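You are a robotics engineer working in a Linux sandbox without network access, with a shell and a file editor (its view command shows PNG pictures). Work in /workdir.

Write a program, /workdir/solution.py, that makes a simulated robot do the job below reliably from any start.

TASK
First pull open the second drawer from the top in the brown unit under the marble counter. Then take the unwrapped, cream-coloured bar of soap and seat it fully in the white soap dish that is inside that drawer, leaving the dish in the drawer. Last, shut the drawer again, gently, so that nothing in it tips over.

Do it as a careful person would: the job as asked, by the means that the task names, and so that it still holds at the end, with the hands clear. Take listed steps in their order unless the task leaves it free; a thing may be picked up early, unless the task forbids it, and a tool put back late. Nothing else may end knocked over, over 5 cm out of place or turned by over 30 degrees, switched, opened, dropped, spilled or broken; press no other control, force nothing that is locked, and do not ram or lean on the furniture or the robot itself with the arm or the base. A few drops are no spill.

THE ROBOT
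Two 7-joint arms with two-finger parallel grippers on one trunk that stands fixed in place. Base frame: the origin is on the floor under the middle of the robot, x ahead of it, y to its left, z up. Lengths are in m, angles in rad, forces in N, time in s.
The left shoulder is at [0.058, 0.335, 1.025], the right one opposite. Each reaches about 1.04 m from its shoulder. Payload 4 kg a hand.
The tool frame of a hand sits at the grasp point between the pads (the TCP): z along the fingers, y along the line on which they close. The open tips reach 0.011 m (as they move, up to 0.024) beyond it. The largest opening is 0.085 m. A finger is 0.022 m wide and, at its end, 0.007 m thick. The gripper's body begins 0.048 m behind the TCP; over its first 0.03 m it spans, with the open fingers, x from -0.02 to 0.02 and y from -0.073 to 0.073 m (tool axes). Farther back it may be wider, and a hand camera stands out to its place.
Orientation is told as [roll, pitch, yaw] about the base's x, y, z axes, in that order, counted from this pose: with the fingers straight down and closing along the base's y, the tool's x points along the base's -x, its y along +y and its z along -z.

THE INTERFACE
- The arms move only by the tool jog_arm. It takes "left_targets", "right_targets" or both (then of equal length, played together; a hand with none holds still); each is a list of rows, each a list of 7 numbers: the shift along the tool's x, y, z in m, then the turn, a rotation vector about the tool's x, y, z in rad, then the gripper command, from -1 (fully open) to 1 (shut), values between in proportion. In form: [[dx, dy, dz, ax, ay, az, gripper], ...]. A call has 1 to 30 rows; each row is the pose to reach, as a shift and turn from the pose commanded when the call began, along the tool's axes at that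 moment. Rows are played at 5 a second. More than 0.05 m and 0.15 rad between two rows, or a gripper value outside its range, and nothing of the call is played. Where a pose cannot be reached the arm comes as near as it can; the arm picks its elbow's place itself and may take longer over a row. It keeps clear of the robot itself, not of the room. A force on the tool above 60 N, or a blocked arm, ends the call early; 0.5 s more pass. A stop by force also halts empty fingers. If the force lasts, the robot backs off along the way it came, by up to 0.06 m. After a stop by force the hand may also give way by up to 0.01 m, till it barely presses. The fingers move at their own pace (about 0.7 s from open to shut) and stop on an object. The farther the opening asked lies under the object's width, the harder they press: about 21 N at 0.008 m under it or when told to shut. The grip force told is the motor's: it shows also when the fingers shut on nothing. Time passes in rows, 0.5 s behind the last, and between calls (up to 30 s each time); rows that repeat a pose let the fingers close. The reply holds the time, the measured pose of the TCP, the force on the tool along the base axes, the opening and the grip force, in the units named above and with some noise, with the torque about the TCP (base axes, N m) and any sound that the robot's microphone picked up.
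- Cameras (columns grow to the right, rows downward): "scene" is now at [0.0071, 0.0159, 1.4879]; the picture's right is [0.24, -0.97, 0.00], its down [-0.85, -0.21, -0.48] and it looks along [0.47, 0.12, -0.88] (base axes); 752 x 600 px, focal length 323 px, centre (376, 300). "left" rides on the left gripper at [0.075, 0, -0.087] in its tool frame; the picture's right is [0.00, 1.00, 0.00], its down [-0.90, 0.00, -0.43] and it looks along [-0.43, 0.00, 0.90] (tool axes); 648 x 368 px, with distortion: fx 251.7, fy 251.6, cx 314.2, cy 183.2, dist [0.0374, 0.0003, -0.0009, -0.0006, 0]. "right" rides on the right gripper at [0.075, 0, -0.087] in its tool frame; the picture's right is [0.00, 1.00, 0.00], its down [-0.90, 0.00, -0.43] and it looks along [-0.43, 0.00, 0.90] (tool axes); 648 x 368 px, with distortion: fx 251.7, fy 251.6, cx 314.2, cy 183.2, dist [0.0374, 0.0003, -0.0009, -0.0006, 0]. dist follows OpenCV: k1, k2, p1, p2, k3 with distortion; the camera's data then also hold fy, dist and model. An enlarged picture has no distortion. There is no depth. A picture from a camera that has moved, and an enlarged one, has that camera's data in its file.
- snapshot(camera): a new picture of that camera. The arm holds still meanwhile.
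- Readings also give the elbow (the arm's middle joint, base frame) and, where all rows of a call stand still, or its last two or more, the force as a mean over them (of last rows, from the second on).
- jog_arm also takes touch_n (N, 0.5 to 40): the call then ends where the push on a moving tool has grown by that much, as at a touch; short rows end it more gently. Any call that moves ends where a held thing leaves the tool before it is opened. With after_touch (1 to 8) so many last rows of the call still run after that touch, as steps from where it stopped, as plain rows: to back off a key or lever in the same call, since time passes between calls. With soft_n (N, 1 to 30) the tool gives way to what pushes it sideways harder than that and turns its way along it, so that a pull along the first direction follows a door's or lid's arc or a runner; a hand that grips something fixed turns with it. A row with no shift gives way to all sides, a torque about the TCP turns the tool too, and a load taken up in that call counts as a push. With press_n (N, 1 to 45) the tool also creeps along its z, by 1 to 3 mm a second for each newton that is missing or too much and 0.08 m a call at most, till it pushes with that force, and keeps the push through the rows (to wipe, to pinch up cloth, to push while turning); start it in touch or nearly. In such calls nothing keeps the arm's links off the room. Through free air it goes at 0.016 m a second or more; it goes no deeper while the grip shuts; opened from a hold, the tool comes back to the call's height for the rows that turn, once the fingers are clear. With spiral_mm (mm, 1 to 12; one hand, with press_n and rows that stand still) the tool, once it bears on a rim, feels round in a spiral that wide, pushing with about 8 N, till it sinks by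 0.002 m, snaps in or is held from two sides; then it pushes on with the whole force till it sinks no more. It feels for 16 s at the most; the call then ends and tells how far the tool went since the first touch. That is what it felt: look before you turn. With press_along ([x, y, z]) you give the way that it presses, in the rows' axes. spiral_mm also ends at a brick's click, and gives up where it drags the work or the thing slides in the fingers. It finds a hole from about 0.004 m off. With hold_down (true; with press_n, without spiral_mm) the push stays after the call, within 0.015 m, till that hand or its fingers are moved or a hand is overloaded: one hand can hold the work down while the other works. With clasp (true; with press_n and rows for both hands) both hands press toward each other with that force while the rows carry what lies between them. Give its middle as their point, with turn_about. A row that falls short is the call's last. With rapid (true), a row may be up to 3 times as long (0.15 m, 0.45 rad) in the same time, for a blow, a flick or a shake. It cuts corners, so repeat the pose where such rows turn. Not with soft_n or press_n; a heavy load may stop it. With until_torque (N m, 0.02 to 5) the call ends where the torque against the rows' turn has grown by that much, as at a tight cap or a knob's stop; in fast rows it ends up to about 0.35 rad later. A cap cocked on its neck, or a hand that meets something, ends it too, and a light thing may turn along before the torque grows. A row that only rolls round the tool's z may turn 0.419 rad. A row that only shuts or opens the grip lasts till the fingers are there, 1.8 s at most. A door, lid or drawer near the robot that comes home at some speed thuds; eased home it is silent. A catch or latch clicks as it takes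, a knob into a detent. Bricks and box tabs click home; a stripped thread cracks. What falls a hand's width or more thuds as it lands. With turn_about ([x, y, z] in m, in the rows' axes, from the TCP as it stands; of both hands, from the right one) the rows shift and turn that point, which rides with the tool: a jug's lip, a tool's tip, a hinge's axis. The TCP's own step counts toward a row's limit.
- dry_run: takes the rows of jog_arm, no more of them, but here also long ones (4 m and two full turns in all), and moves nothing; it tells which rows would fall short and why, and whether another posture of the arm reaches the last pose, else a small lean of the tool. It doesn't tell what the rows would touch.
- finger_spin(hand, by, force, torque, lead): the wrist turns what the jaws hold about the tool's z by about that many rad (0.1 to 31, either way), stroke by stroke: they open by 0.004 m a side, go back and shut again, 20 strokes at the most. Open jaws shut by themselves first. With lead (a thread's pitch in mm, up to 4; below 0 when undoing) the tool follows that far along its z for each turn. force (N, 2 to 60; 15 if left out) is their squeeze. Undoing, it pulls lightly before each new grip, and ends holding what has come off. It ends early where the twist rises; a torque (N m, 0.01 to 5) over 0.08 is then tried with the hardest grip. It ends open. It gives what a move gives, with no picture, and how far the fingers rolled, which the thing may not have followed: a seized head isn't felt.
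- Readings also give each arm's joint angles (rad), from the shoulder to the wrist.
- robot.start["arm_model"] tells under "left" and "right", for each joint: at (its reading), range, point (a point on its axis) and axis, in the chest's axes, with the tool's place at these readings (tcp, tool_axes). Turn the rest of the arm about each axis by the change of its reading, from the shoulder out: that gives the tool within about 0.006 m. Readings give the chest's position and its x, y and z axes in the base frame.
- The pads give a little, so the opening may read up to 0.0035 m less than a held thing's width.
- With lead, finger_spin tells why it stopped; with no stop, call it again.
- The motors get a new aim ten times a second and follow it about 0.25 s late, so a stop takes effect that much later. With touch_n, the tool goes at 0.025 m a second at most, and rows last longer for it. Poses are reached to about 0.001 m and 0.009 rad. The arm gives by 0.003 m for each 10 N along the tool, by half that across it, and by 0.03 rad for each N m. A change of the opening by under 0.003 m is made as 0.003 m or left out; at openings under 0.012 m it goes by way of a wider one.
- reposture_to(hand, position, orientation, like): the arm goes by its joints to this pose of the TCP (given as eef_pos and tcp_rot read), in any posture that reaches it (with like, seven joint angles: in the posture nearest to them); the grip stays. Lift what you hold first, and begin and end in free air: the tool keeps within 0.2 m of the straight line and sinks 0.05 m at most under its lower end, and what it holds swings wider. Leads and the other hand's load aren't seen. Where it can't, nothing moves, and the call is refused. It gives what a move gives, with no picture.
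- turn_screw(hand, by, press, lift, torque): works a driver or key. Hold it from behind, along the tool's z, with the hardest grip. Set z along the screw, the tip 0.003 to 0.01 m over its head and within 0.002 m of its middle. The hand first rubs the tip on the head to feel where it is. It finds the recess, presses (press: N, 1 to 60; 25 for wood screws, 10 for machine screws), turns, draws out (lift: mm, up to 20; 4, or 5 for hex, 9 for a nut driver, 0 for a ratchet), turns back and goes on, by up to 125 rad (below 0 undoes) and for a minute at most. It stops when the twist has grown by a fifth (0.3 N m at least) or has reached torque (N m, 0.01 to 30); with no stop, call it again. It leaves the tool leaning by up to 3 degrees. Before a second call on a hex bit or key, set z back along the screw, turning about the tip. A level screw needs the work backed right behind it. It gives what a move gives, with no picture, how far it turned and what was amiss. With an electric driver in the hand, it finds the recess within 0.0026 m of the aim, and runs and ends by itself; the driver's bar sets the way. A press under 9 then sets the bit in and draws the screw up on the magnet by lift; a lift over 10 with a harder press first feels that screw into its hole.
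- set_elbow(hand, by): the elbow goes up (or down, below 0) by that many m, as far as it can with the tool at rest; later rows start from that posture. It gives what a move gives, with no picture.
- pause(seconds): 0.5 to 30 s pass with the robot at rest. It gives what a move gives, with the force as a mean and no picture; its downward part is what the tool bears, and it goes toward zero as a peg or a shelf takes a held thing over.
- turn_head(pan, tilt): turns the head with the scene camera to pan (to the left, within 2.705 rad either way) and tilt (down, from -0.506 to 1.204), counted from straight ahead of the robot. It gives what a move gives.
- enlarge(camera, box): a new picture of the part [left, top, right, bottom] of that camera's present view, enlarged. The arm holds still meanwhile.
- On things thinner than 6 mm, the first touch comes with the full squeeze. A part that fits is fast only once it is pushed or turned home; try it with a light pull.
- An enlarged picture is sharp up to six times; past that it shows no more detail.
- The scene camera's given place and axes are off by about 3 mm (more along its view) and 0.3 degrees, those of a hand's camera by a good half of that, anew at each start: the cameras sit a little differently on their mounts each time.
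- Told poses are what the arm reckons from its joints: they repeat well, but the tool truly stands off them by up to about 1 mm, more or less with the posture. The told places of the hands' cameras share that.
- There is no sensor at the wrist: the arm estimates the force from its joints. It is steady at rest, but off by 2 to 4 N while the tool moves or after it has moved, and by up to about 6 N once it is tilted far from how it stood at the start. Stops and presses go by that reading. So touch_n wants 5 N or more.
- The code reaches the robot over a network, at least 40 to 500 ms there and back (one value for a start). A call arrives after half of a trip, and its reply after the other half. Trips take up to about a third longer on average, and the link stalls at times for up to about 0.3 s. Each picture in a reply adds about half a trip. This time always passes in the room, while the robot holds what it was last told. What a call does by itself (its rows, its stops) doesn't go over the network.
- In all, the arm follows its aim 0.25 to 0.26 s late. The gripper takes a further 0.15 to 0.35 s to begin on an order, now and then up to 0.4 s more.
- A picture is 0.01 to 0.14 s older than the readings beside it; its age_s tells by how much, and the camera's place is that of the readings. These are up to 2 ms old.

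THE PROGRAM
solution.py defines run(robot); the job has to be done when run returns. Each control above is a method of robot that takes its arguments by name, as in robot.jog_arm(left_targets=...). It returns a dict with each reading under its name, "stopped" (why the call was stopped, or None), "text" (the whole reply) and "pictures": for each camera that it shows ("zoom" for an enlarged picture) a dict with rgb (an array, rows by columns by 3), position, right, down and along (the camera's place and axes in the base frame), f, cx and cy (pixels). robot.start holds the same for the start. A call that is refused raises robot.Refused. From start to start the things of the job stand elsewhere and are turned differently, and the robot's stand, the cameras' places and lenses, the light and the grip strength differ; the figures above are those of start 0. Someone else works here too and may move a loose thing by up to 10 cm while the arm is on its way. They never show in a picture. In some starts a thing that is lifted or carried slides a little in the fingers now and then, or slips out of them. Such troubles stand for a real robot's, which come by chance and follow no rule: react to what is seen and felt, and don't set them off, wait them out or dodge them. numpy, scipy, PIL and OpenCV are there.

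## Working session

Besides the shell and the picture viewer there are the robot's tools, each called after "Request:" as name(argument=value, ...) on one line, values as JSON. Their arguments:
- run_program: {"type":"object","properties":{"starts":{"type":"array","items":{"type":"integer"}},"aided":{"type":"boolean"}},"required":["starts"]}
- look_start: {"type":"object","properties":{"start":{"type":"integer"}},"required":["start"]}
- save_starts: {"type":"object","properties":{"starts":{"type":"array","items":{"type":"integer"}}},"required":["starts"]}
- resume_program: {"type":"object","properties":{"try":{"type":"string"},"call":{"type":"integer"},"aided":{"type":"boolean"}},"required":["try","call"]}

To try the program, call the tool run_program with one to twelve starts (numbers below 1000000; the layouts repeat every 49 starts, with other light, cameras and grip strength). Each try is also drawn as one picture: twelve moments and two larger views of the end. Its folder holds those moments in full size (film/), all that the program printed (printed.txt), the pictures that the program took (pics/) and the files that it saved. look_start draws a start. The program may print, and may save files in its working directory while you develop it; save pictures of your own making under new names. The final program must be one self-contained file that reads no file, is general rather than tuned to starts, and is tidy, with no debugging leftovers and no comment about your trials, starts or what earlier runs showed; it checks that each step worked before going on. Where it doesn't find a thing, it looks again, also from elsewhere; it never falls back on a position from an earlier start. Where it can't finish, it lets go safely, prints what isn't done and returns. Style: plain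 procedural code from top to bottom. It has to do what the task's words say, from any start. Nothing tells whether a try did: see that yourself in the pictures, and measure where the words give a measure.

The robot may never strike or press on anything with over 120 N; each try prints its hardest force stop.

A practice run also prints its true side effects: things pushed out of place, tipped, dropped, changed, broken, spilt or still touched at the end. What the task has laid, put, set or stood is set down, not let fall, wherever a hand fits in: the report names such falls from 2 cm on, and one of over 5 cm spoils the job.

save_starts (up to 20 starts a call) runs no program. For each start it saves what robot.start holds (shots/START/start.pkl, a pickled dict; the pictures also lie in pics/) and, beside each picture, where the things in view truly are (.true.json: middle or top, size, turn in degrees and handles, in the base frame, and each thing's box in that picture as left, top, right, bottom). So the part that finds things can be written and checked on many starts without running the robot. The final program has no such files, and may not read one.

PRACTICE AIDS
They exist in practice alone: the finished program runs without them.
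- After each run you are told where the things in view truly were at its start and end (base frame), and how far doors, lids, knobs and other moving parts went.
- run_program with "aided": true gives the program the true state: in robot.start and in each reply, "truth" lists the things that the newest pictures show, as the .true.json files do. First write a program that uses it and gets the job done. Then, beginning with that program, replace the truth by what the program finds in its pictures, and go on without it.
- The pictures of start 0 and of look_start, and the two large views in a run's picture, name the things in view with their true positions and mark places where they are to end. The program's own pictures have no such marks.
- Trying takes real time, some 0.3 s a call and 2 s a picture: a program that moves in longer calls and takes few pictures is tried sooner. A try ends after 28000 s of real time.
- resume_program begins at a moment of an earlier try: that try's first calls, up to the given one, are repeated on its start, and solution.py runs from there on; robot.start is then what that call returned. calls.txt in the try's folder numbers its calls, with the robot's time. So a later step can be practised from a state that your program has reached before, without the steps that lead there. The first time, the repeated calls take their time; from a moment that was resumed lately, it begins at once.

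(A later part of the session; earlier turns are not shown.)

View /workdir/pics/m0.jpg

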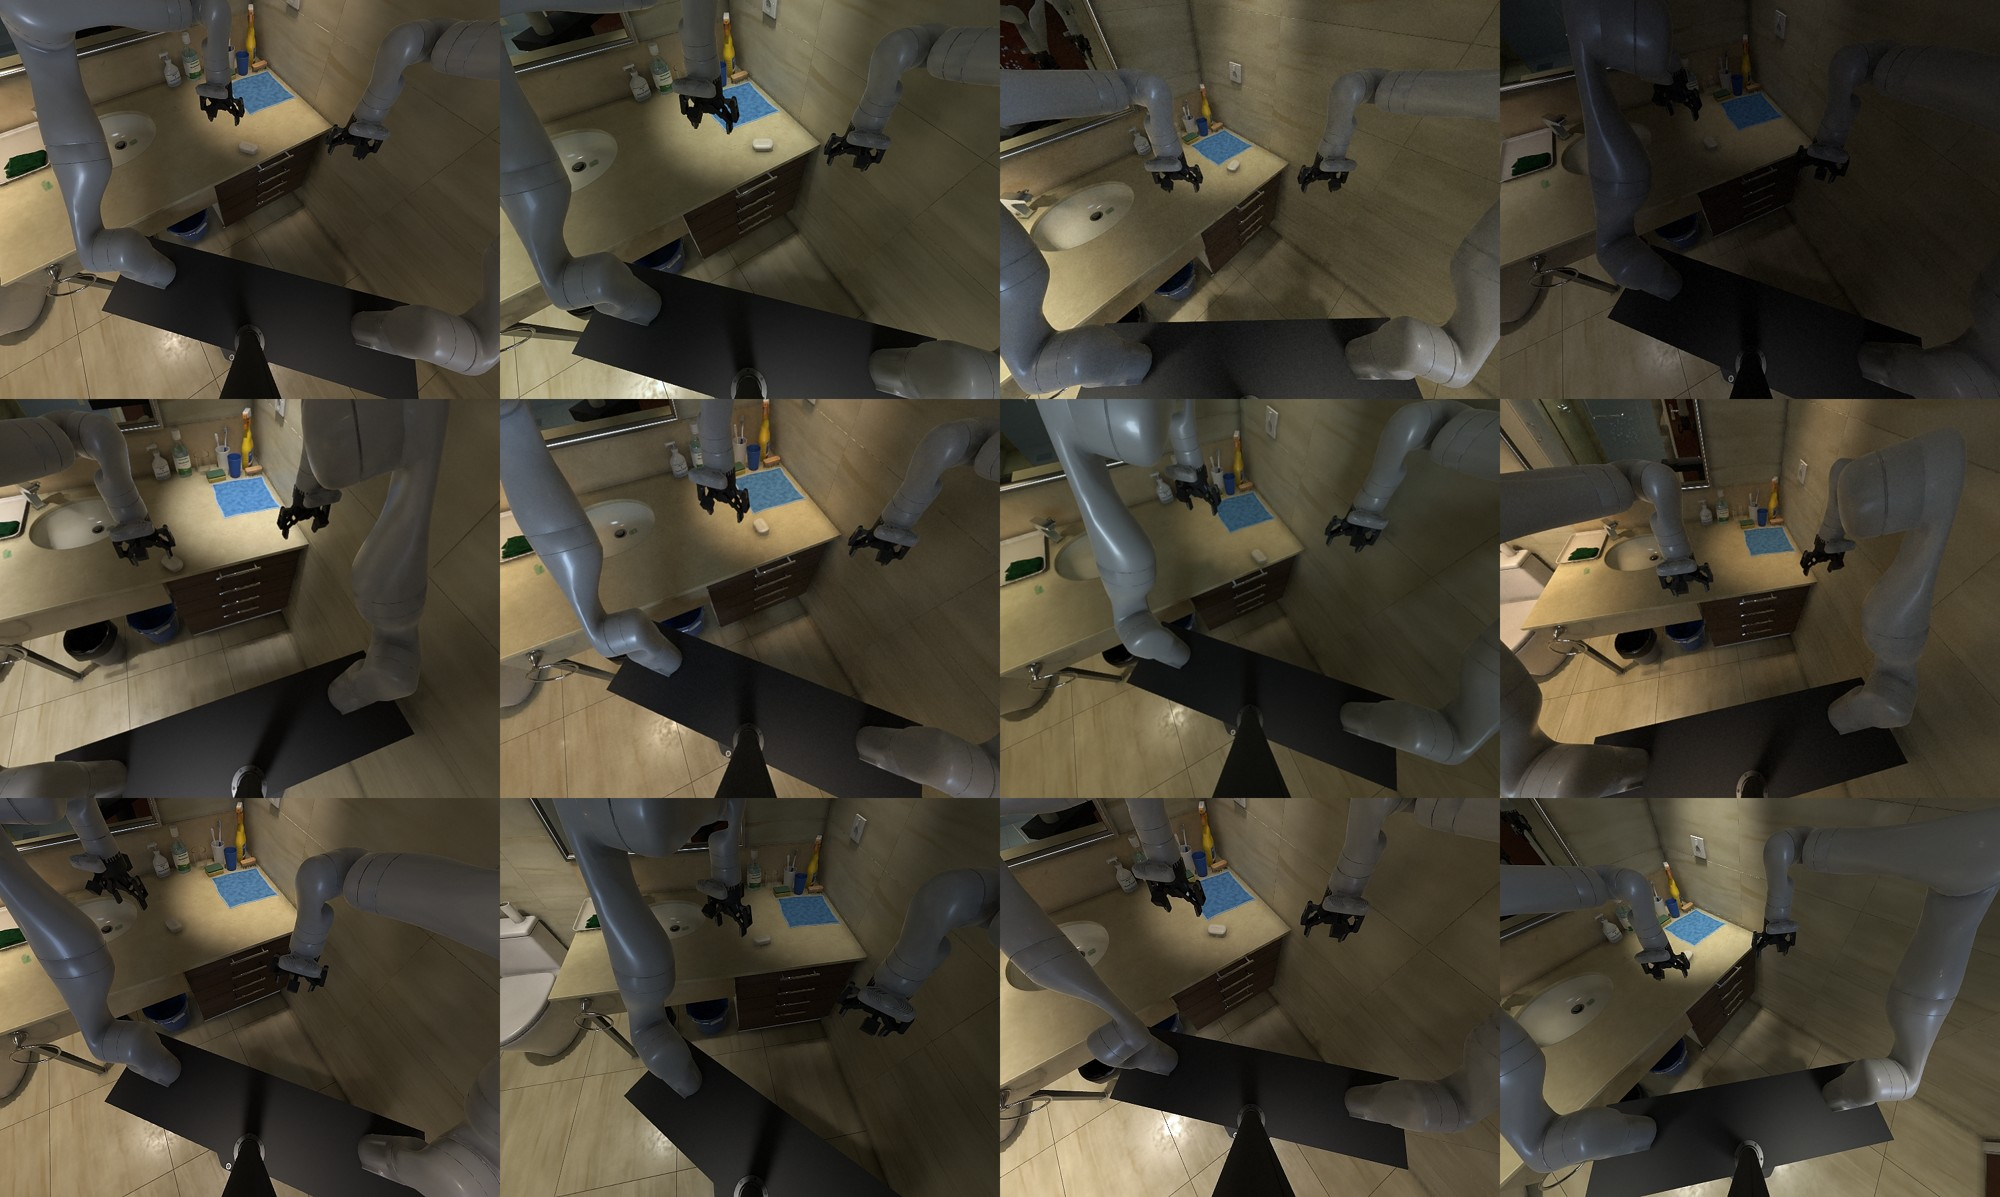

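View /workdir/pics/m1.jpg

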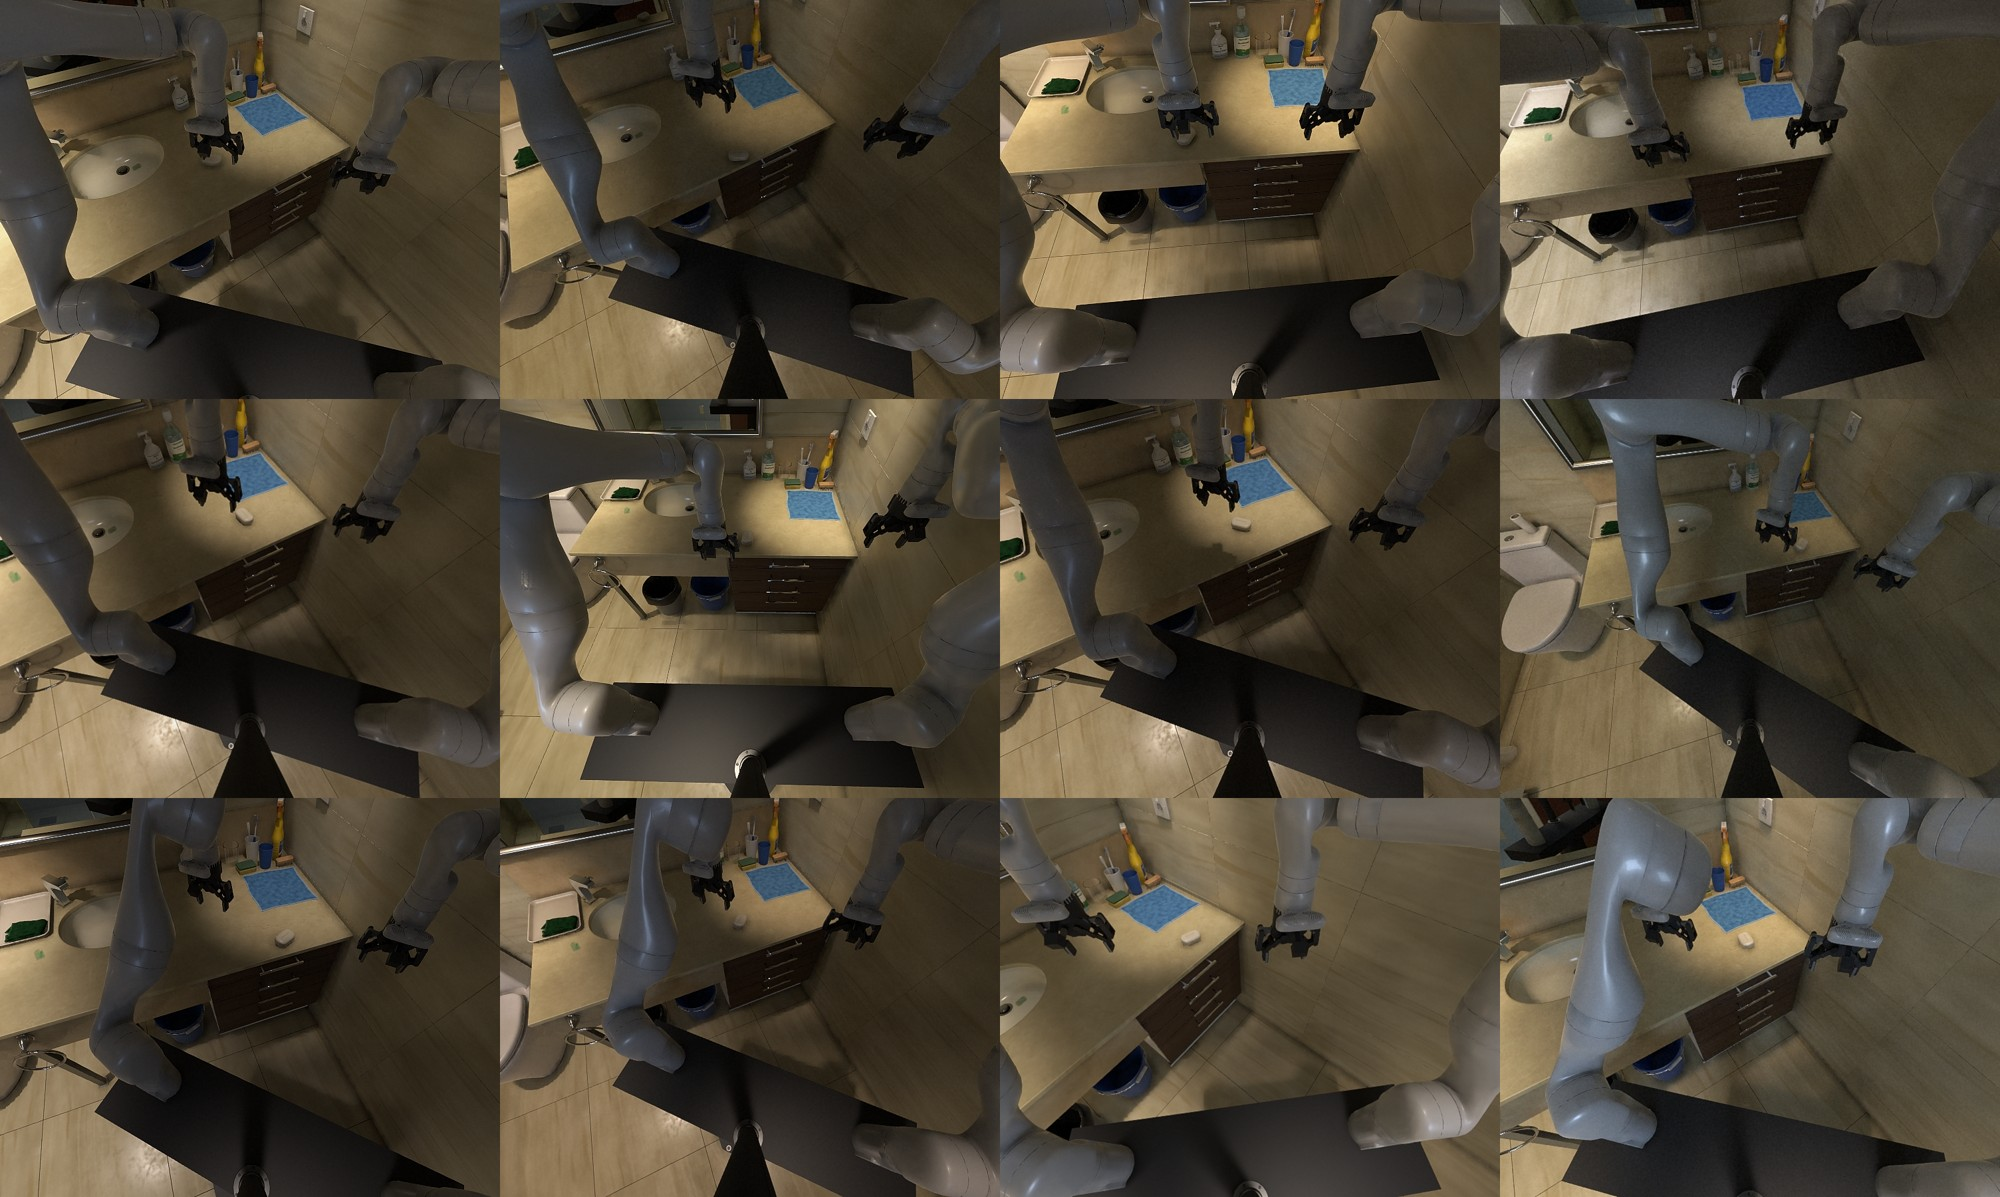

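View /workdir/pics/m2.jpg

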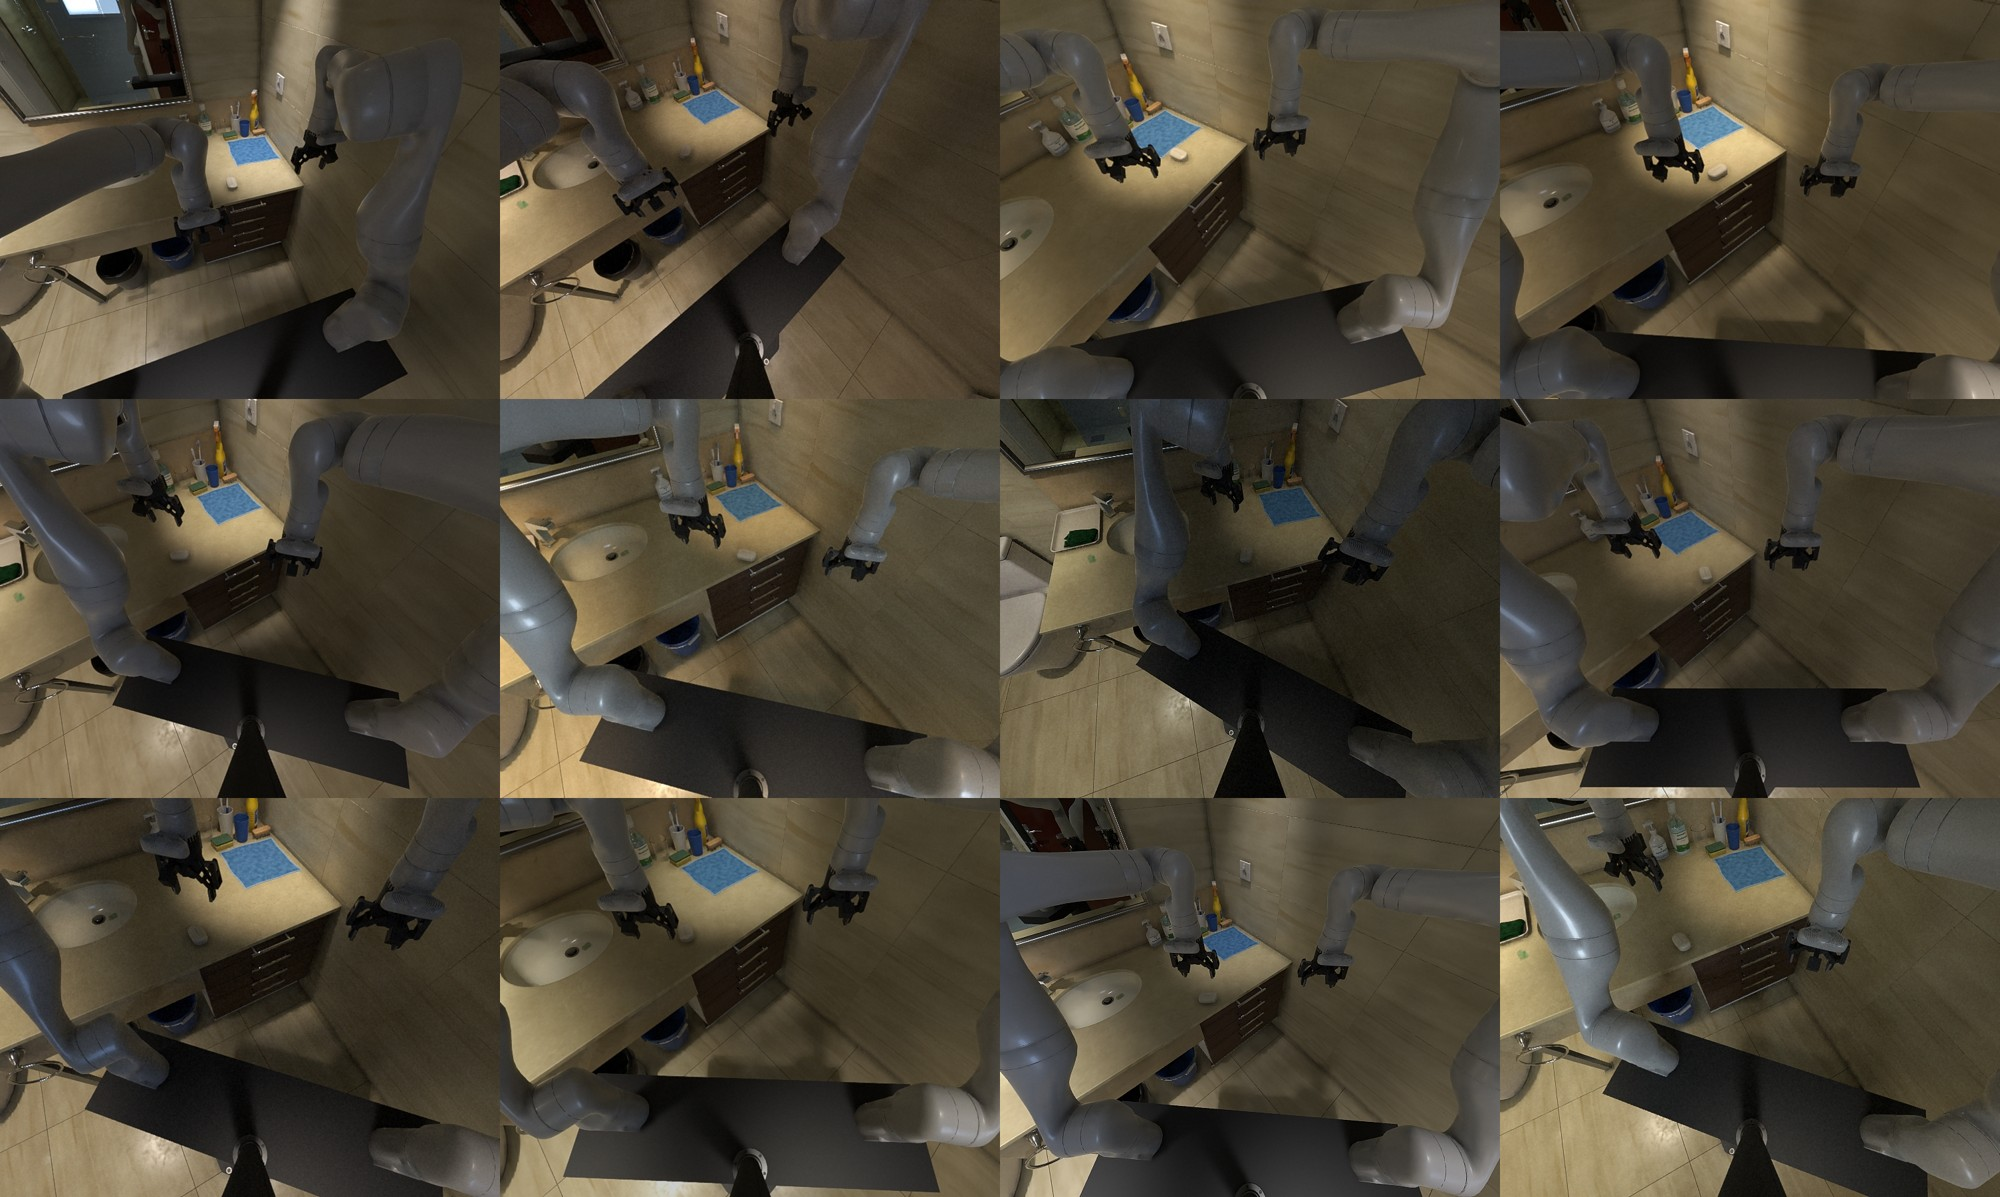

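```bash
cd /workdir; cat > solution.py <<'E'
import numpy as np
def run(robot):
    s=robot.start
    print(s.get('truth'))
    p=s['pictures']['scene']
    h=np.array([t for t in s['truth'] if t['name'].startswith('second')][0]['handles'][0])
    d=h-p['position']; u=p['cx']+p['f']*d@p['right']/(d@p['along']); v=p['cy']+p['f']*d@p['down']/(d@p['along'])
    for w in (130,55):
        r=robot.enlarge(camera='scene',box=[int(u-w),int(v-w),int(u+w),int(v+w)])
        print(r['text'], {k:(v if k!='rgb' else v.shape) for k,v in r['pictures']['zoom'].items()})
    r=robot.snapshot(camera='right'); print(r['text'], r.keys())
    r=robot.dry_run(right_targets=[[0,0,0.3,0,0,0,-1],[0,0,0.9,0,0,0,-1]]); print(r)
    r=robot.jog_arm(right_targets=[[0,0,-0.01,0,0,0,-1]]); print(r['text'], r.keys(), r['pictures'].keys())
    r=robot.turn_head(pan=0.0,tilt=0.5); print(r['text'], r.keys(), r['pictures'].keys())
    r=robot.turn_head(pan=-1.2,tilt=0.6); 
    r=robot.turn_head(pan=1.2,tilt=0.6); 
E
```

```text
(no output)
```

Request:
run_program(starts=[4], aided=true)

```text
start 4: the program ran to its end; ended at 7 s after 8 calls; force stops 0; side effects: none; picture: runs/004_start4/film.png
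truly, at the start (base frame, m): second vanity drawer middle [0.948, -0.183, 0.538], slid to 0.0 (shut 0.0, open 0.575); bar of soap middle [0.71, 0.073, 0.763], turned 36.0 degrees
truly, at the end (base frame, m): second vanity drawer middle [0.948, -0.183, 0.538], slid to 0.0 (shut 0.0, open 0.575); bar of soap middle [0.71, 0.073, 0.763], turned 36.0 degrees
truly, parts that move: second vanity drawer slides from 0 (shut) to 575 (open) mm: 0 at the start, 0 to 0 on the way, 0 at the end
w': 36.0, 'tilt': 0, 'foot_top_z': [0.748, 0.778]}], 'pictures': {}}
clock: 1.2
left_eef_pos: [0.5352, 0.0945, 0.9812]
left_tcp_rot: [0.0, 0.0, 0.0]
left_contact_force: [0.1, 0.2, -0.1]
left_moment: [-0.03, 0.02, 0.0]
left_finger_gap: 0.0852
left_grasp_force: 0.1
left_joint angles: [0.176, 0.634, -0.522, 1.264, 0.309, 1.323, 2.454]
left_elbow: [0.304, 0.293, 1.3659]
right_eef_pos: [0.4856, -0.3344, 1.012]
right_tcp_rot: [0.001, -0.004, 0.0]
right_contact_force: [-1.2, 1.3, -1.3]
right_moment: [-0.17, -0.27, -0.06]
right_finger_gap: 0.0852
right_grasp_force: 0.0
right_joint angles: [0.75, 0.469, 1.152, 1.625, -0.442, 1.333, -2.676]
right_elbow: [0.209, -0.203, 1.3971]
right joints allow a turn about the tool's z of: [1.047, -6.283]
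chest position: [0.0, 0.0, 1.0249]
chest axes: [[1.0, 0.0, 0.0], [0.0, 1.0, 0.0], [0.0, 0.0, 1.0]]
head pan, tilt: [-0.318, 1.004] dict_keys(['stopped', 'text', 'clock', 'left_eef_pos', 'left_tcp_rot', 'left_contact_force', 'left_moment', 'left_finger_gap', 'left_grasp_force', 'left_joint angles', 'left_elbow', 'right_eef_pos', 'right_tcp_rot', 'right_contact_force', 'right_moment', 'right_finger_gap', 'right_grasp_force', 'right_joint angles', 'right_elbow', "right joints allow a turn about the tool's z of", 'chest position', 'chest axes', 'head pan, tilt', 'truth', 'pictures']) dict_keys([])
clock: 2.7
left_eef_pos: [0.5352, 0.0945, 0.9812]
left_tcp_rot: [0.0, 0.0, 0.0]
left_contact_force: [-0.1, 0.0, 0.1]
left_moment: [-0.01, -0.01, 0.0]
left_finger_gap: 0.0852
left_grasp_force: 0.1
left_joint angles: [0.176, 0.632, -0.522, 1.264, 0.309, 1.323, 2.454]
left_elbow: [0.304, 0.293, 1.3659]
right_eef_pos: [0.4857, -0.3346, 1.0121]
right_tcp_rot: [0.001, -0.004, 0.0]
right_contact_force: [-1.2, 1.3, -1.6]
right_moment: [-0.18, -0.26, -0.05]
right_finger_gap: 0.0852
right_grasp_force: 0.0
right_joint angles: [0.75, 0.469, 1.152, 1.625, -0.442, 1.335, -2.676]
right_elbow: [0.209, -0.203, 1.3971]
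chest position: [0.0, 0.0, 1.0249]
chest axes: [[1.0, 0.0, 0.0], [0.0, 1.0, 0.0], [0.0, 0.0, 1.0]]
head pan, tilt: [0.002, 0.497] dict_keys(['stopped', 'text', 'clock', 'left_eef_pos', 'left_tcp_rot', 'left_contact_force', 'left_moment', 'left_finger_gap', 'left_grasp_force', 'left_joint angles', 'left_elbow', 'right_eef_pos', 'right_tcp_rot', 'right_contact_force', 'right_moment', 'right_finger_gap', 'right_grasp_force', 'right_joint angles', 'right_elbow', 'chest position', 'chest axes', 'head pan, tilt', 'truth', 'pictures']) dict_keys([])
```

```bash
cd /workdir; ls runs/004_start4 runs/004_start4/*/; cat runs/004_start4/calls.txt; grep -v "^left_\|^right_\|^chest" runs/004_start4/printed.txt | cut -c1-1500 | head -40
```

```text
runs/004_start4:
calls.txt
film
film.png
pics
printed.txt
solution.py

runs/004_start4/film/:
00_0s.png
01_0s.png
02_0s.png
03_7s.png
04_7s.png
05_7s.png
06_7s.png
07_7s.png
08_7s.png
09_7s.png
10_7s.png
11_7s.png

runs/004_start4/pics/:
000_left.json
000_left.png
000_right.json
000_right.png
000_scene.json
000_scene.png
001_zoom.json
001_zoom.png
002_zoom.json
002_zoom.png
003_right.json
003_right.png
1 0.1 s enlarge
2 0.2 s enlarge
3 0.3 s snapshot
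4 0.5 s dry_run
5 1.2 s jog_arm
6 2.7 s turn_head
7 4.5 s turn_head
8 7.2 s turn_head
[{'name': 'second vanity drawer', 'centre': [0.948, -0.183, 0.538], 'handles': [[0.652, -0.183, 0.552]], 'moves': 'slides', 'axis': [-1.0, 0.0, 0.0], 'now': 0.0, 'shut_open': [0.0, 0.575]}, {'name': 'bar of soap', 'centre': [0.71, 0.073, 0.763], 'size': [0.087, 0.057, 0.03], 'yaw': 36.0, 'tilt': 0, 'foot_top_z': [0.748, 0.778]}]
2.31 times; it has an f, cx and cy of its own {'position': array([ 0.01  , -0.0217,  1.4923]), 'right': array([-0.3125, -0.9499,  0.    ]), 'down': array([-0.8014,  0.2637, -0.5369]), 'along': array([ 0.51  , -0.1678, -0.8437]), 'f': 834.2, 'cx': 410.6, 'cy': 339.2, 'age_s': 0.039, 'rgb': (600, 752, 3)}
5.45 times; it has an f, cx and cy of its own {'position': array([ 0.01  , -0.0217,  1.4923]), 'right': array([-0.3125, -0.9499,  0.    ]), 'down': array([-0.8014,  0.2637, -0.5369]), 'along': array([ 0.51  , -0.1678, -0.8437]), 'f': 1971.8, 'cx': 457.8, 'cy': 392.7, 'age_s': 0.036, 'rgb': (600, 752, 3)}
taken dict_keys(['stopped', 'text', 'taken', 'truth', 'pictures'])
{'stopped': None, 'text': 'right hand would fall short: row 2 (row 2: joint 2 at its end (1 is at the shoulder); short by 0.066 m and 0.0 rad; no clear posture reaches the last pose from here)', 'right hand would fall short': 'row 2 (row 2: joint 2 at its end (1 is at the shoulder); short by 0.066 m and 0.0 rad; no clear posture reaches the last pose from here)', 'truth': [{'name': 'second vanity drawer', 'centre': [0.948, -0.183, 0.538], 'handles': [[0.652, -0.183, 0.552]], 'moves': 'slides', 'axis': [-1.0, 0.0, 0.0], 'now': 0.0, 'shut_open': [0.0, 0.575]}, {'name': 'bar of soap', 'centre': [0.71, 0.073, 0.763], 'size': [0.087, 0.057, 0.03], 'yaw': 36.0, 'tilt': 0, 'foot_top_z': [0.748, 0.778]}],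 'pictures': {}}
clock: 1.2
right joints allow a turn about the tool's z of: [1.047, -6.283]
head pan, tilt: [-0.318, 1.004] dict_keys(['stopped', 'text', 'clock', 'left_eef_pos', 'left_tcp_rot', 'left_contact_force', 'left_moment', 'left_finger_gap', 'left_grasp_force', 'left_joint angles', 'left_elbow', 'right_eef_pos', 'right_tcp_rot', 'right_contact_force', 'right_moment', 'right_finger_gap', 'right_grasp_force', 'right_joint angles', 'right_elbow', "right joints allow a turn about the tool's z of", 'chest position', 'chest axes', 'head pan, tilt', 'truth', 'pictures']) dict_keys([])
clock: 2.7
head pan, tilt: [0.002, 0.497] dict_keys(['stopped', 'text', 'clock', 'left_eef_pos', 'left_tcp_rot', 'left_contact_force', 'left_moment', 'left_finger_gap', 'left_grasp_force', 'left_joint angles', 'left_elbow', 'right_eef_pos', 'right_tcp_rot', 'right_contact_force', 'right_moment', 'right_finger_gap', 'right_grasp_force', 'right_joint angles', 'right_elbow', 'chest position', 'chest axes', 'head pan, tilt', 'truth', 'pictures']) dict_keys([])
```

View /workdir/runs/004_start4/film.png

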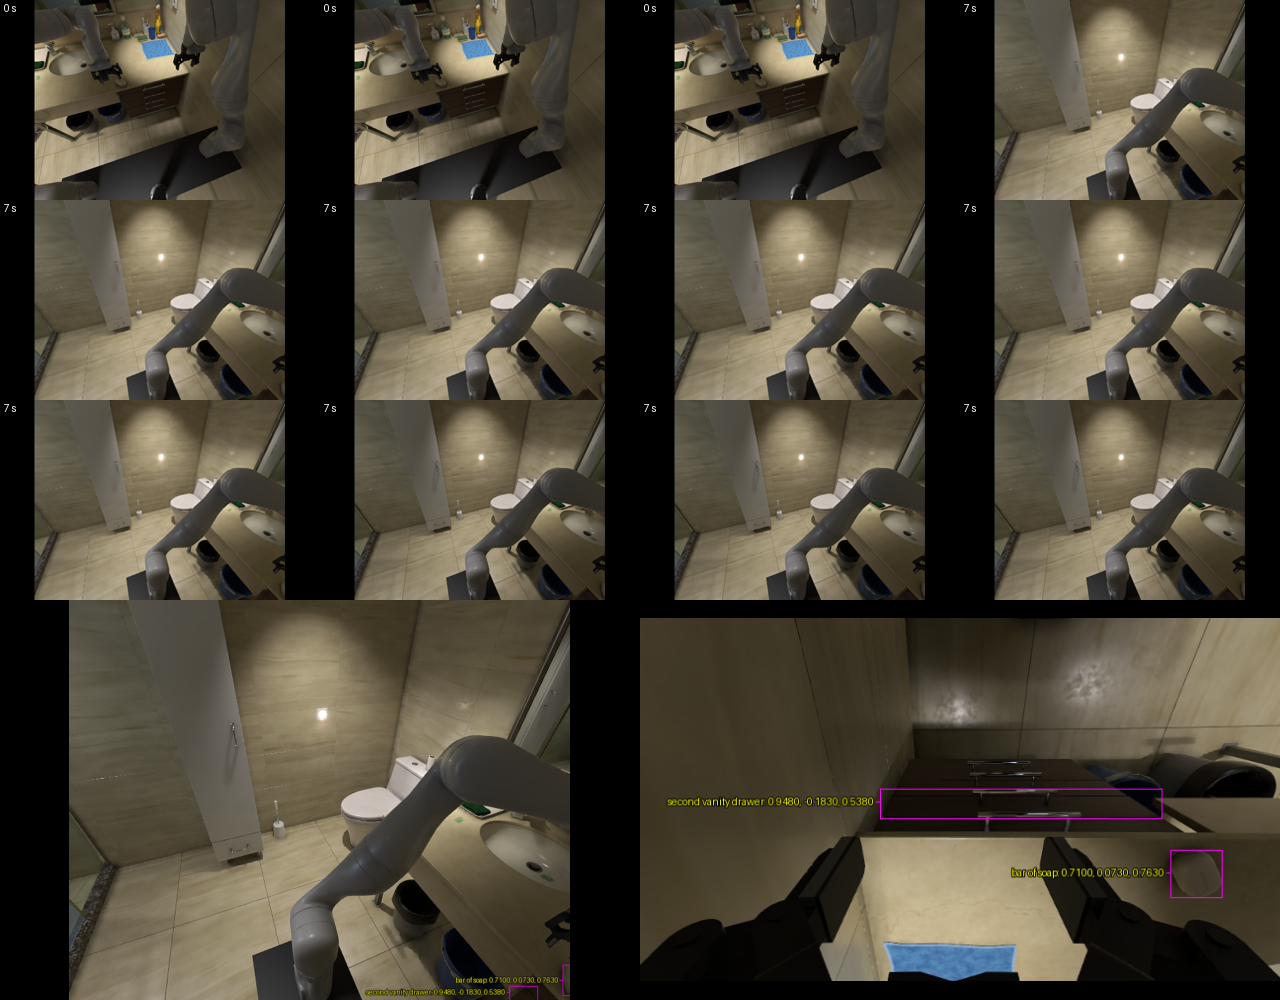

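View /workdir/runs/004_start4/pics/001_zoom.png

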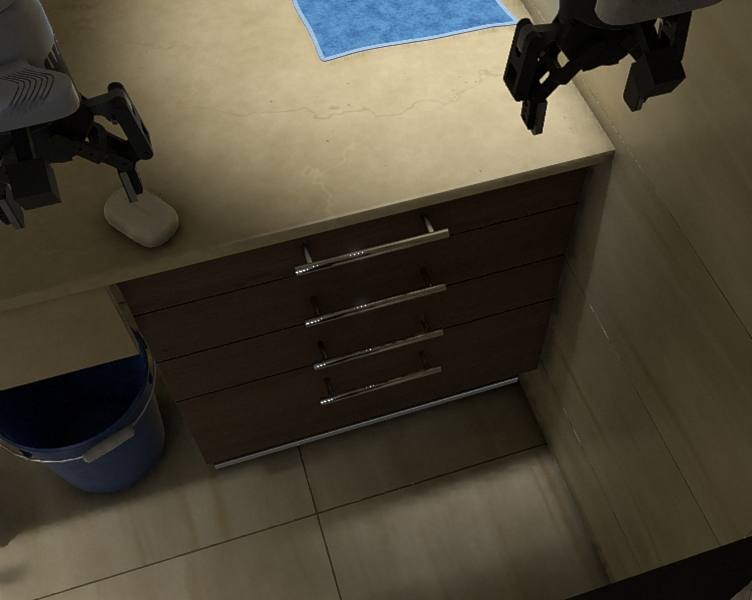

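View /workdir/runs/004_start4/pics/002_zoom.png

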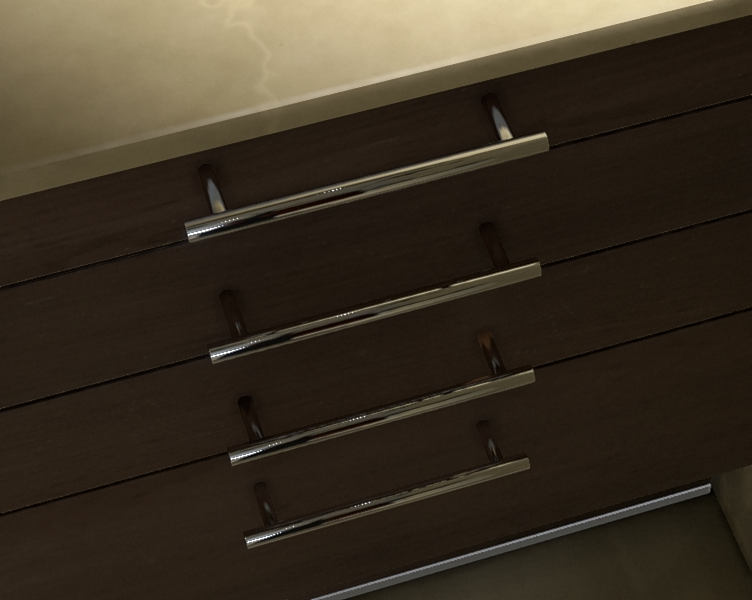

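```bash
cd /workdir; cat > util.py <<'E'
import json,numpy as np,cv2
from PIL import Image
def load(path):
    c=json.load(open(path.replace('.png','.json')))
    c={k:(np.array(v) if isinstance(v,list) else v) for k,v in c.items()}
    c['rgb']=np.array(Image.open(path).convert('RGB')); return c
def ray(c,u,v):
    x=(u-c['cx'])/c['f']; y=(v-c['cy'])/c.get('fy',c['f'])
    if 'dist' in c:
        K=np.array([[c['f'],0,c['cx']],[0,c['fy'],c['cy']],[0,0,1]])
        x,y=cv2.undistortPoints(np.array([[[u,v]]],float),K,np.array(c['dist'],float))[0,0]
    return c['right']*x+c['down']*y+c['along']
def hit(c,u,v,n,d):
    r=ray(c,u,v); n=np.array(n,float); t=(d-c['position']@n)/(r@n); return (c['position']+t*r).round(4)
E
python - <<'E'
from util import *
c=load('/workdir/runs/004_start4/pics/002_zoom.png')
for p in [(187,233),(547,141),(210,356),(540,269),(230,459),(534,375),(246,541),(528,463)]:
    print(p,hit(c,*p,[1,0,0],0.652))
print('posts bar', hit(c,222,222,[1,0,0],0.652),hit(c,510,150,[1,0,0],0.652))
print('post base',hit(c,206,170,[0,0,1],0.667),hit(c,490,98,[0,0,1],0.667),hit(c,228,296,[0,0,1],0.552),hit(c,488,228,[0,0,1],0.552))
print('counter top edge',hit(c,100,150,[0,0,1],0.748),hit(c,660,8,[0,0,1],0.748))
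for x in (0.685,0.69):
  print('gaps',hit(c,0,287,[1,0,0],x),hit(c,0,408,[1,0,0],x),hit(c,0,513,[1,0,0],x), hit(c,0,201,[1,0,0],x))
c=load('/workdir/runs/004_start4/pics/001_zoom.png')
print('corner',hit(c,614,151,[0,0,1],0.748),hit(c,0,303,[0,0,1],0.748))
for p in [(118,284),(586,168),(210,465),(537,370),(135,317),(578,204)]: print(hit(c,*p,[1,0,0],0.688))
print('floor',hit(c,545,445,[0,0,1],0),hit(c,610,580,[0,0,1],0))
print('cloth',hit(c,325,61,[0,0,1],0.748),hit(c,516,22,[0,0,1],0.748))
E
```

```text
(187, 233) [ 0.652  -0.0827  0.6608]
(547, 141) [ 0.652  -0.284   0.6603]
(210, 356) [ 0.652  -0.0824  0.5436]
(540, 269) [ 0.652  -0.2844  0.542 ]
(230, 459) [ 0.652  -0.0825  0.4266]
(534, 375) [ 0.652  -0.2846  0.4261]
(246, 541) [ 0.652  -0.0827  0.3179]
(528, 463) [ 0.652  -0.2841  0.3145]
posts bar [ 0.652  -0.1019  0.6624] [ 0.652  -0.2627  0.6608]
post base [ 0.685  -0.1021  0.667 ] [ 0.6853 -0.2625  0.667 ] [ 0.6838 -0.1023  0.552 ] [ 0.6835 -0.2623  0.552 ]
counter top edge [ 0.6468 -0.0484  0.748 ] [ 0.6489 -0.3406  0.748 ]
gaps [0.685  0.02   0.6129] [0.685  0.0425 0.4993] [0.685  0.0654 0.3837] [0.685  0.006  0.6834]
gaps [0.69   0.0203 0.6064] [0.69   0.0429 0.4919] [0.69   0.066  0.3755] [0.69   0.0062 0.6774]
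corner [ 0.6431 -0.4944  0.748 ] [0.6438 0.2399 0.748 ]
[0.688  0.1274 0.6777]
[ 0.688  -0.4913  0.6754]
[0.688  0.1249 0.142 ]
[ 0.688  -0.4945  0.1404]
[0.688  0.1268 0.6061]
[ 0.688  -0.4929  0.6034]
floor [ 0.5959 -0.4921  0.    ] [ 0.3148 -0.498   0.    ]
cloth [ 0.9163 -0.1989  0.748 ] [ 0.9122 -0.4734  0.748 ]
```

```bash
cd /workdir; cat > kin.py <<'E'
import numpy as np
from scipy.spatial.transform import Rotation as Rot
DOWN=np.diag([-1.,1,-1])
UP=np.array([0,0,1.])
def tool_R(rpy): return Rot.from_euler('xyz',rpy).as_matrix()@DOWN
def rpy_of(R): return Rot.from_matrix(R@DOWN).as_euler('xyz')
def arm_of(start,hand):
    m=start['arm_model'][hand]; C=np.array(start['chest axes']).T; o=np.array(start['chest position'])
    ax=np.array(m['axis'])@C.T; ax/=np.linalg.norm(ax,axis=1)[:,None]
    return dict(at=np.array(m['at']),lo=np.array(m['range'])[:,0],hi=np.array(m['range'])[:,1],pt=np.array(m['point'])@C.T+o,ax=ax,tcp=C@m['tcp']+o,R=C@np.array(m['tool_axes']).T)
def fk(arm,q):
    q=np.atleast_2d(q); n=len(q)
    R=np.tile(np.eye(3),(n,1,1)); t=np.zeros((n,3)); P=[];A=[]
    for j in range(7):
        p=arm['pt'][j];a=arm['ax'][j]
        P.append(R@p+t);A.append(R@a)
        Rj=Rot.from_rotvec(np.outer(q[:,j]-arm['at'][j],a)).as_matrix()
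        t=t+np.einsum('nij,nj->ni',R,p-Rj@p); R=R@Rj
    return R@arm['tcp']+t,R@arm['R'],np.stack(P,1),np.stack(A,1)
def ik(arm,q,p,R,iters=60,margin=0.05):
    q=np.atleast_2d(q).copy()
    for _ in range(iters):
        t,Rt,P,A=fk(arm,q)
        e=np.concatenate([p-t,0.3*Rot.from_matrix(R@Rt.transpose(0,2,1)).as_rotvec()],1)
        J=np.concatenate([np.cross(A,t[:,None]-P),0.3*A],2).transpose(0,2,1)
        dq=np.einsum('nji,nj->ni',J,np.linalg.solve(J@J.transpose(0,2,1)+1e-4*np.eye(6),e[...,None])[...,0])
        dq*=np.minimum(1,0.4/np.maximum(np.abs(dq).max(1),1e-9))[:,None]
        q=np.clip(q+dq,arm['lo']+margin,arm['hi']-margin)
    return q,np.linalg.norm(e,axis=1)
def handle_R(inw,pitch,side):
    z=inw*np.cos(pitch)-UP*np.sin(pitch); x=side*np.cross(UP,inw); return np.stack([x,np.cross(z,x),z],1)
E
python - <<'E'
import pickle,json,sys
sys.path.insert(0,'/workdir')
from kin import *
np.set_printoptions(precision=3,suppress=True,linewidth=200)
d=pickle.load(open('/workdir/shots/0/start.pkl','rb'))
for h in('left','right'):
    a=arm_of(d,h); t,R,P,A=fk(a,np.zeros(7)); print(h,t,R,P[0],A[0],sep='\n')
seen=set()
rng=np.random.default_rng(0)
for s in range(36):
    d=pickle.load(open(f'/workdir/shots/{s}/start.pkl','rb'))
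    t=[t for t in json.load(open(f'/workdir/shots/{s}/pics/000_scene.true.json'))['things'] if t['name'].startswith('second')][0]
    H=np.array(t['handles'][0]); 
    if tuple(H) in seen: continue
    seen.add(tuple(H))
    inw=-np.array(t['axis']); inw/=np.linalg.norm(inw); lf=np.cross(UP,inw)
    out=f'{s:2d} along {H@inw:.3f} left {H@lf:.3f} '
    for h in('right','left'):
        a=arm_of(d,h); out+=' | '+h
        for pitch in (15,30,45):
            r=''
            for pull in(0,0.1,0.2,0.3,0.4,0.5):
                q,e=ik(a,rng.uniform(a['lo'],a['hi'],(60,7)),H-pull*inw,handle_R(inw,np.radians(pitch),1),50)
                r+='#' if (e<0.002).any() else '.'
            out+=f' {pitch}:{r}'
    print(out)
E
```

```text
left
[[0.06  0.329 2.069]]
[[[-1.     0.001 -0.   ]
  [-0.001 -1.    -0.   ]
  [-0.    -0.     1.   ]]]
[[0.06  0.33  0.896]
 [0.06  0.336 1.025]
 [0.06  0.342 1.235]
 [0.06  0.336 1.446]
 [0.06  0.329 1.654]
 [0.06  0.329 1.76 ]
 [0.06  0.329 1.927]]
[[ 0.     0.    -1.   ]
 [-0.     1.     0.   ]
 [ 0.     0.     1.   ]
 [-0.001  1.     0.   ]
 [ 0.    -0.     1.   ]
 [-0.001  1.     0.   ]
 [-0.    -0.     1.   ]]
right
[[ 0.06  -0.328  2.069]]
[[[-1.  0.  0.]
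  [-0. -1.  0.]
  [ 0.  0.  1.]]]
[[ 0.06  -0.33   0.896]
 [ 0.06  -0.335  1.025]
 [ 0.06  -0.342  1.235]
 [ 0.06  -0.335  1.446]
 [ 0.06  -0.329  1.654]
 [ 0.06  -0.329  1.76 ]
 [ 0.06  -0.329  1.927]]
[[ 0.  0.  1.]
 [-0.  1.  0.]
 [-0.  0. -1.]
 [-0.  1.  0.]
 [-0.  0. -1.]
 [-0.  1. -0.]
 [-0. -0. -1.]]
 0 along 0.502 left -0.433  | right 15:###### 30:###### 45:###### | left 15:...... 30:##.... 45:####..
 1 along 0.502 left -0.332  | right 15:####.# 30:###### 45:###### | left 15:###... 30:####.. 45:#####.
 2 along 0.502 left -0.533  | right 15:###### 30:###### 45:###### | left 15:...... 30:...... 45:......
 3 along 0.602 left -0.333  | right 15:#####. 30:###### 45:###### | left 15:####.. 30:#####. 45:######
 4 along 0.652 left -0.183  | right 15:###### 30:###### 45:###### | left 15:###### 30:###### 45:######
 6 along 0.502 left -0.233  | right 15:####.# 30:####.# 45:###### | left 15:####.. 30:#####. 45:######
 8 along 0.652 left -0.283  | right 15:#####. 30:###### 45:###### | left 15:#####. 30:###### 45:######
 9 along 0.702 left -0.333  | right 15:###### 30:###### 45:###### | left 15:#####. 30:###### 45:######
17 along 0.752 left -0.183  | right 15:###### 30:###### 45:###### | left 15:.##### 30:.##### 45:.#####
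19 along 0.602 left -0.433  | right 15:###### 30:###### 45:###### | left 15:...... 30:###... 45:#####.
23 along 0.552 left -0.383  | right 15:###### 30:###### 45:###### | left 15:###... 30:####.. 45:#####.
24 along 0.702 left -0.233  | right 15:###### 30:###### 45:###### | left 15:.##### 30:.##### 45:.#####
25 along 0.652 left -0.483  | right 15:###### 30:###### 45:###### | left 15:...... 30:...... 45:......
28 along 0.552 left -0.283  | right 15:####.. 30:#####. 45:#####. | left 15:####.. 30:#####. 45:######
29 along 0.602 left -0.483  | right 15:###### 30:###### 45:###### | left 15:...... 30:...... 45:###...
33 along 0.552 left -0.532  | right 15:###### 30:###### 45:###### | left 15:...... 30:...... 45:......
34 along 0.552 left -0.483  | right 15:###### 30:###### 45:###### | left 15:...... 30:...... 45:###...
```

```bash
cd /workdir; cat > ex_common.py <<'E'
np.set_printoptions(precision=3,suppress=True,linewidth=200)
S={}
def pose(hand): r=S['r']; return np.array(r[hand+'_eef_pos']),tool_R(r[hand+'_tcp_rot'])
def g(gap): return float(np.clip(1-2*gap/0.085,-1,1))
def show(tag,hand):
    r=S['r']; print(tag,'t',r['clock'],'p',r[hand+'_eef_pos'],'rot',r[hand+'_tcp_rot'],'F',r[hand+'_contact_force'],'gap',r[hand+'_finger_gap'],r[hand+'_grasp_force'],'q',r[hand+'_joint angles'],'el',r[hand+'_elbow'],r['stopped'],{k:v for k,v in r.items() if k not in S['keys']})
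def move(robot,hand,p,R,gap,step=0.04,turn=0.12,tag='',**kw):
    while True:
        p0,R0=pose(hand); d=R0.T@(p-p0); w=Rot.from_matrix(R0.T@R).as_rotvec()
        n=max(1,int(np.ceil(max(np.linalg.norm(d)/step,np.linalg.norm(w)/turn))))
        rows=[[*(d*i/n),*(w*i/n),g(gap)] for i in range(1,min(n,30)+1)]
        S['r']=robot.jog_arm(**{hand+'_targets':rows},**kw); show(tag,hand)
        if n<=30 or S['r']['stopped']: return
def thing(tr,name): return [t for t in tr if name in t['name']][0]
def zoom(robot,pt,w,pic):
    p=pic; d=pt-p['position']; u=p['cx']+p['f']*d@p['right']/(d@p['along']); v=p['cy']+p['f']*d@p['down']/(d@p['along'])
    return robot.enlarge(camera='scene',box=[int(u-w),int(v-w*.8),int(u+w),int(v+w*.8)])
E
cat > ex1.py <<'E'
def run(robot):
    s=robot.start; S['r']=s; S['keys']=set(s)
    t=thing(s['truth'],'second'); H=np.array(t['handles'][0]); inw=-np.array(t['axis']); inw/=np.linalg.norm(inw); lf=np.cross(UP,inw)
    R=handle_R(inw,np.radians(35),1)
    p0,R0=pose('right')
    show('start','right')
    pre=H-0.12*R[:,2]
    pl,Rl=pose('left'); move(robot,'left',pl+lf*0.2,Rl,0.085,tag='leftaway')
    move(robot,'right',np.array([*(H-0.16*inw)[:2],0.85]),Rot.from_rotvec([0,0,np.arctan2(inw[1],inw[0])-np.pi/2]).as_matrix()@DOWN,0.085,tag='a')
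    robot.snapshot(camera='right')
    move(robot,'right',pre,R,0.035,tag='pre')
    robot.snapshot(camera='right')
    move(robot,'right',H-0.04*R[:,2],R,0.035,tag='pre2')
    robot.snapshot(camera='right')
    move(robot,'right',H-0.004*R[:,2],R,0.035,step=0.01,tag='in',touch_n=10)
    robot.snapshot(camera='right')
    p,_=pose('right')
    move(robot,'right',p,R,0,tag='shut')
    robot.snapshot(camera='right')
    zoom(robot,H,60,s['pictures']['scene'])
    for k in (0.01,0.03,0.1,0.2,0.3,0.4):
        move(robot,'right',p-inw*k,R,0,step=0.008,tag=f'pull{k}')
    robot.snapshot(camera='right')
    p,_=pose('right')
    move(robot,'right',p,R,0.035,tag='open')
    move(robot,'right',p-0.06*R[:,2],R,0.035,tag='back')
    r=robot.snapshot(camera='scene'); print(r['truth'])
    r=zoom(robot,H-0.2*inw,110,s['pictures']['scene']); print(r['truth'])
E
cat kin.py ex_common.py ex1.py > solution.py
```

```text
(no output)
```

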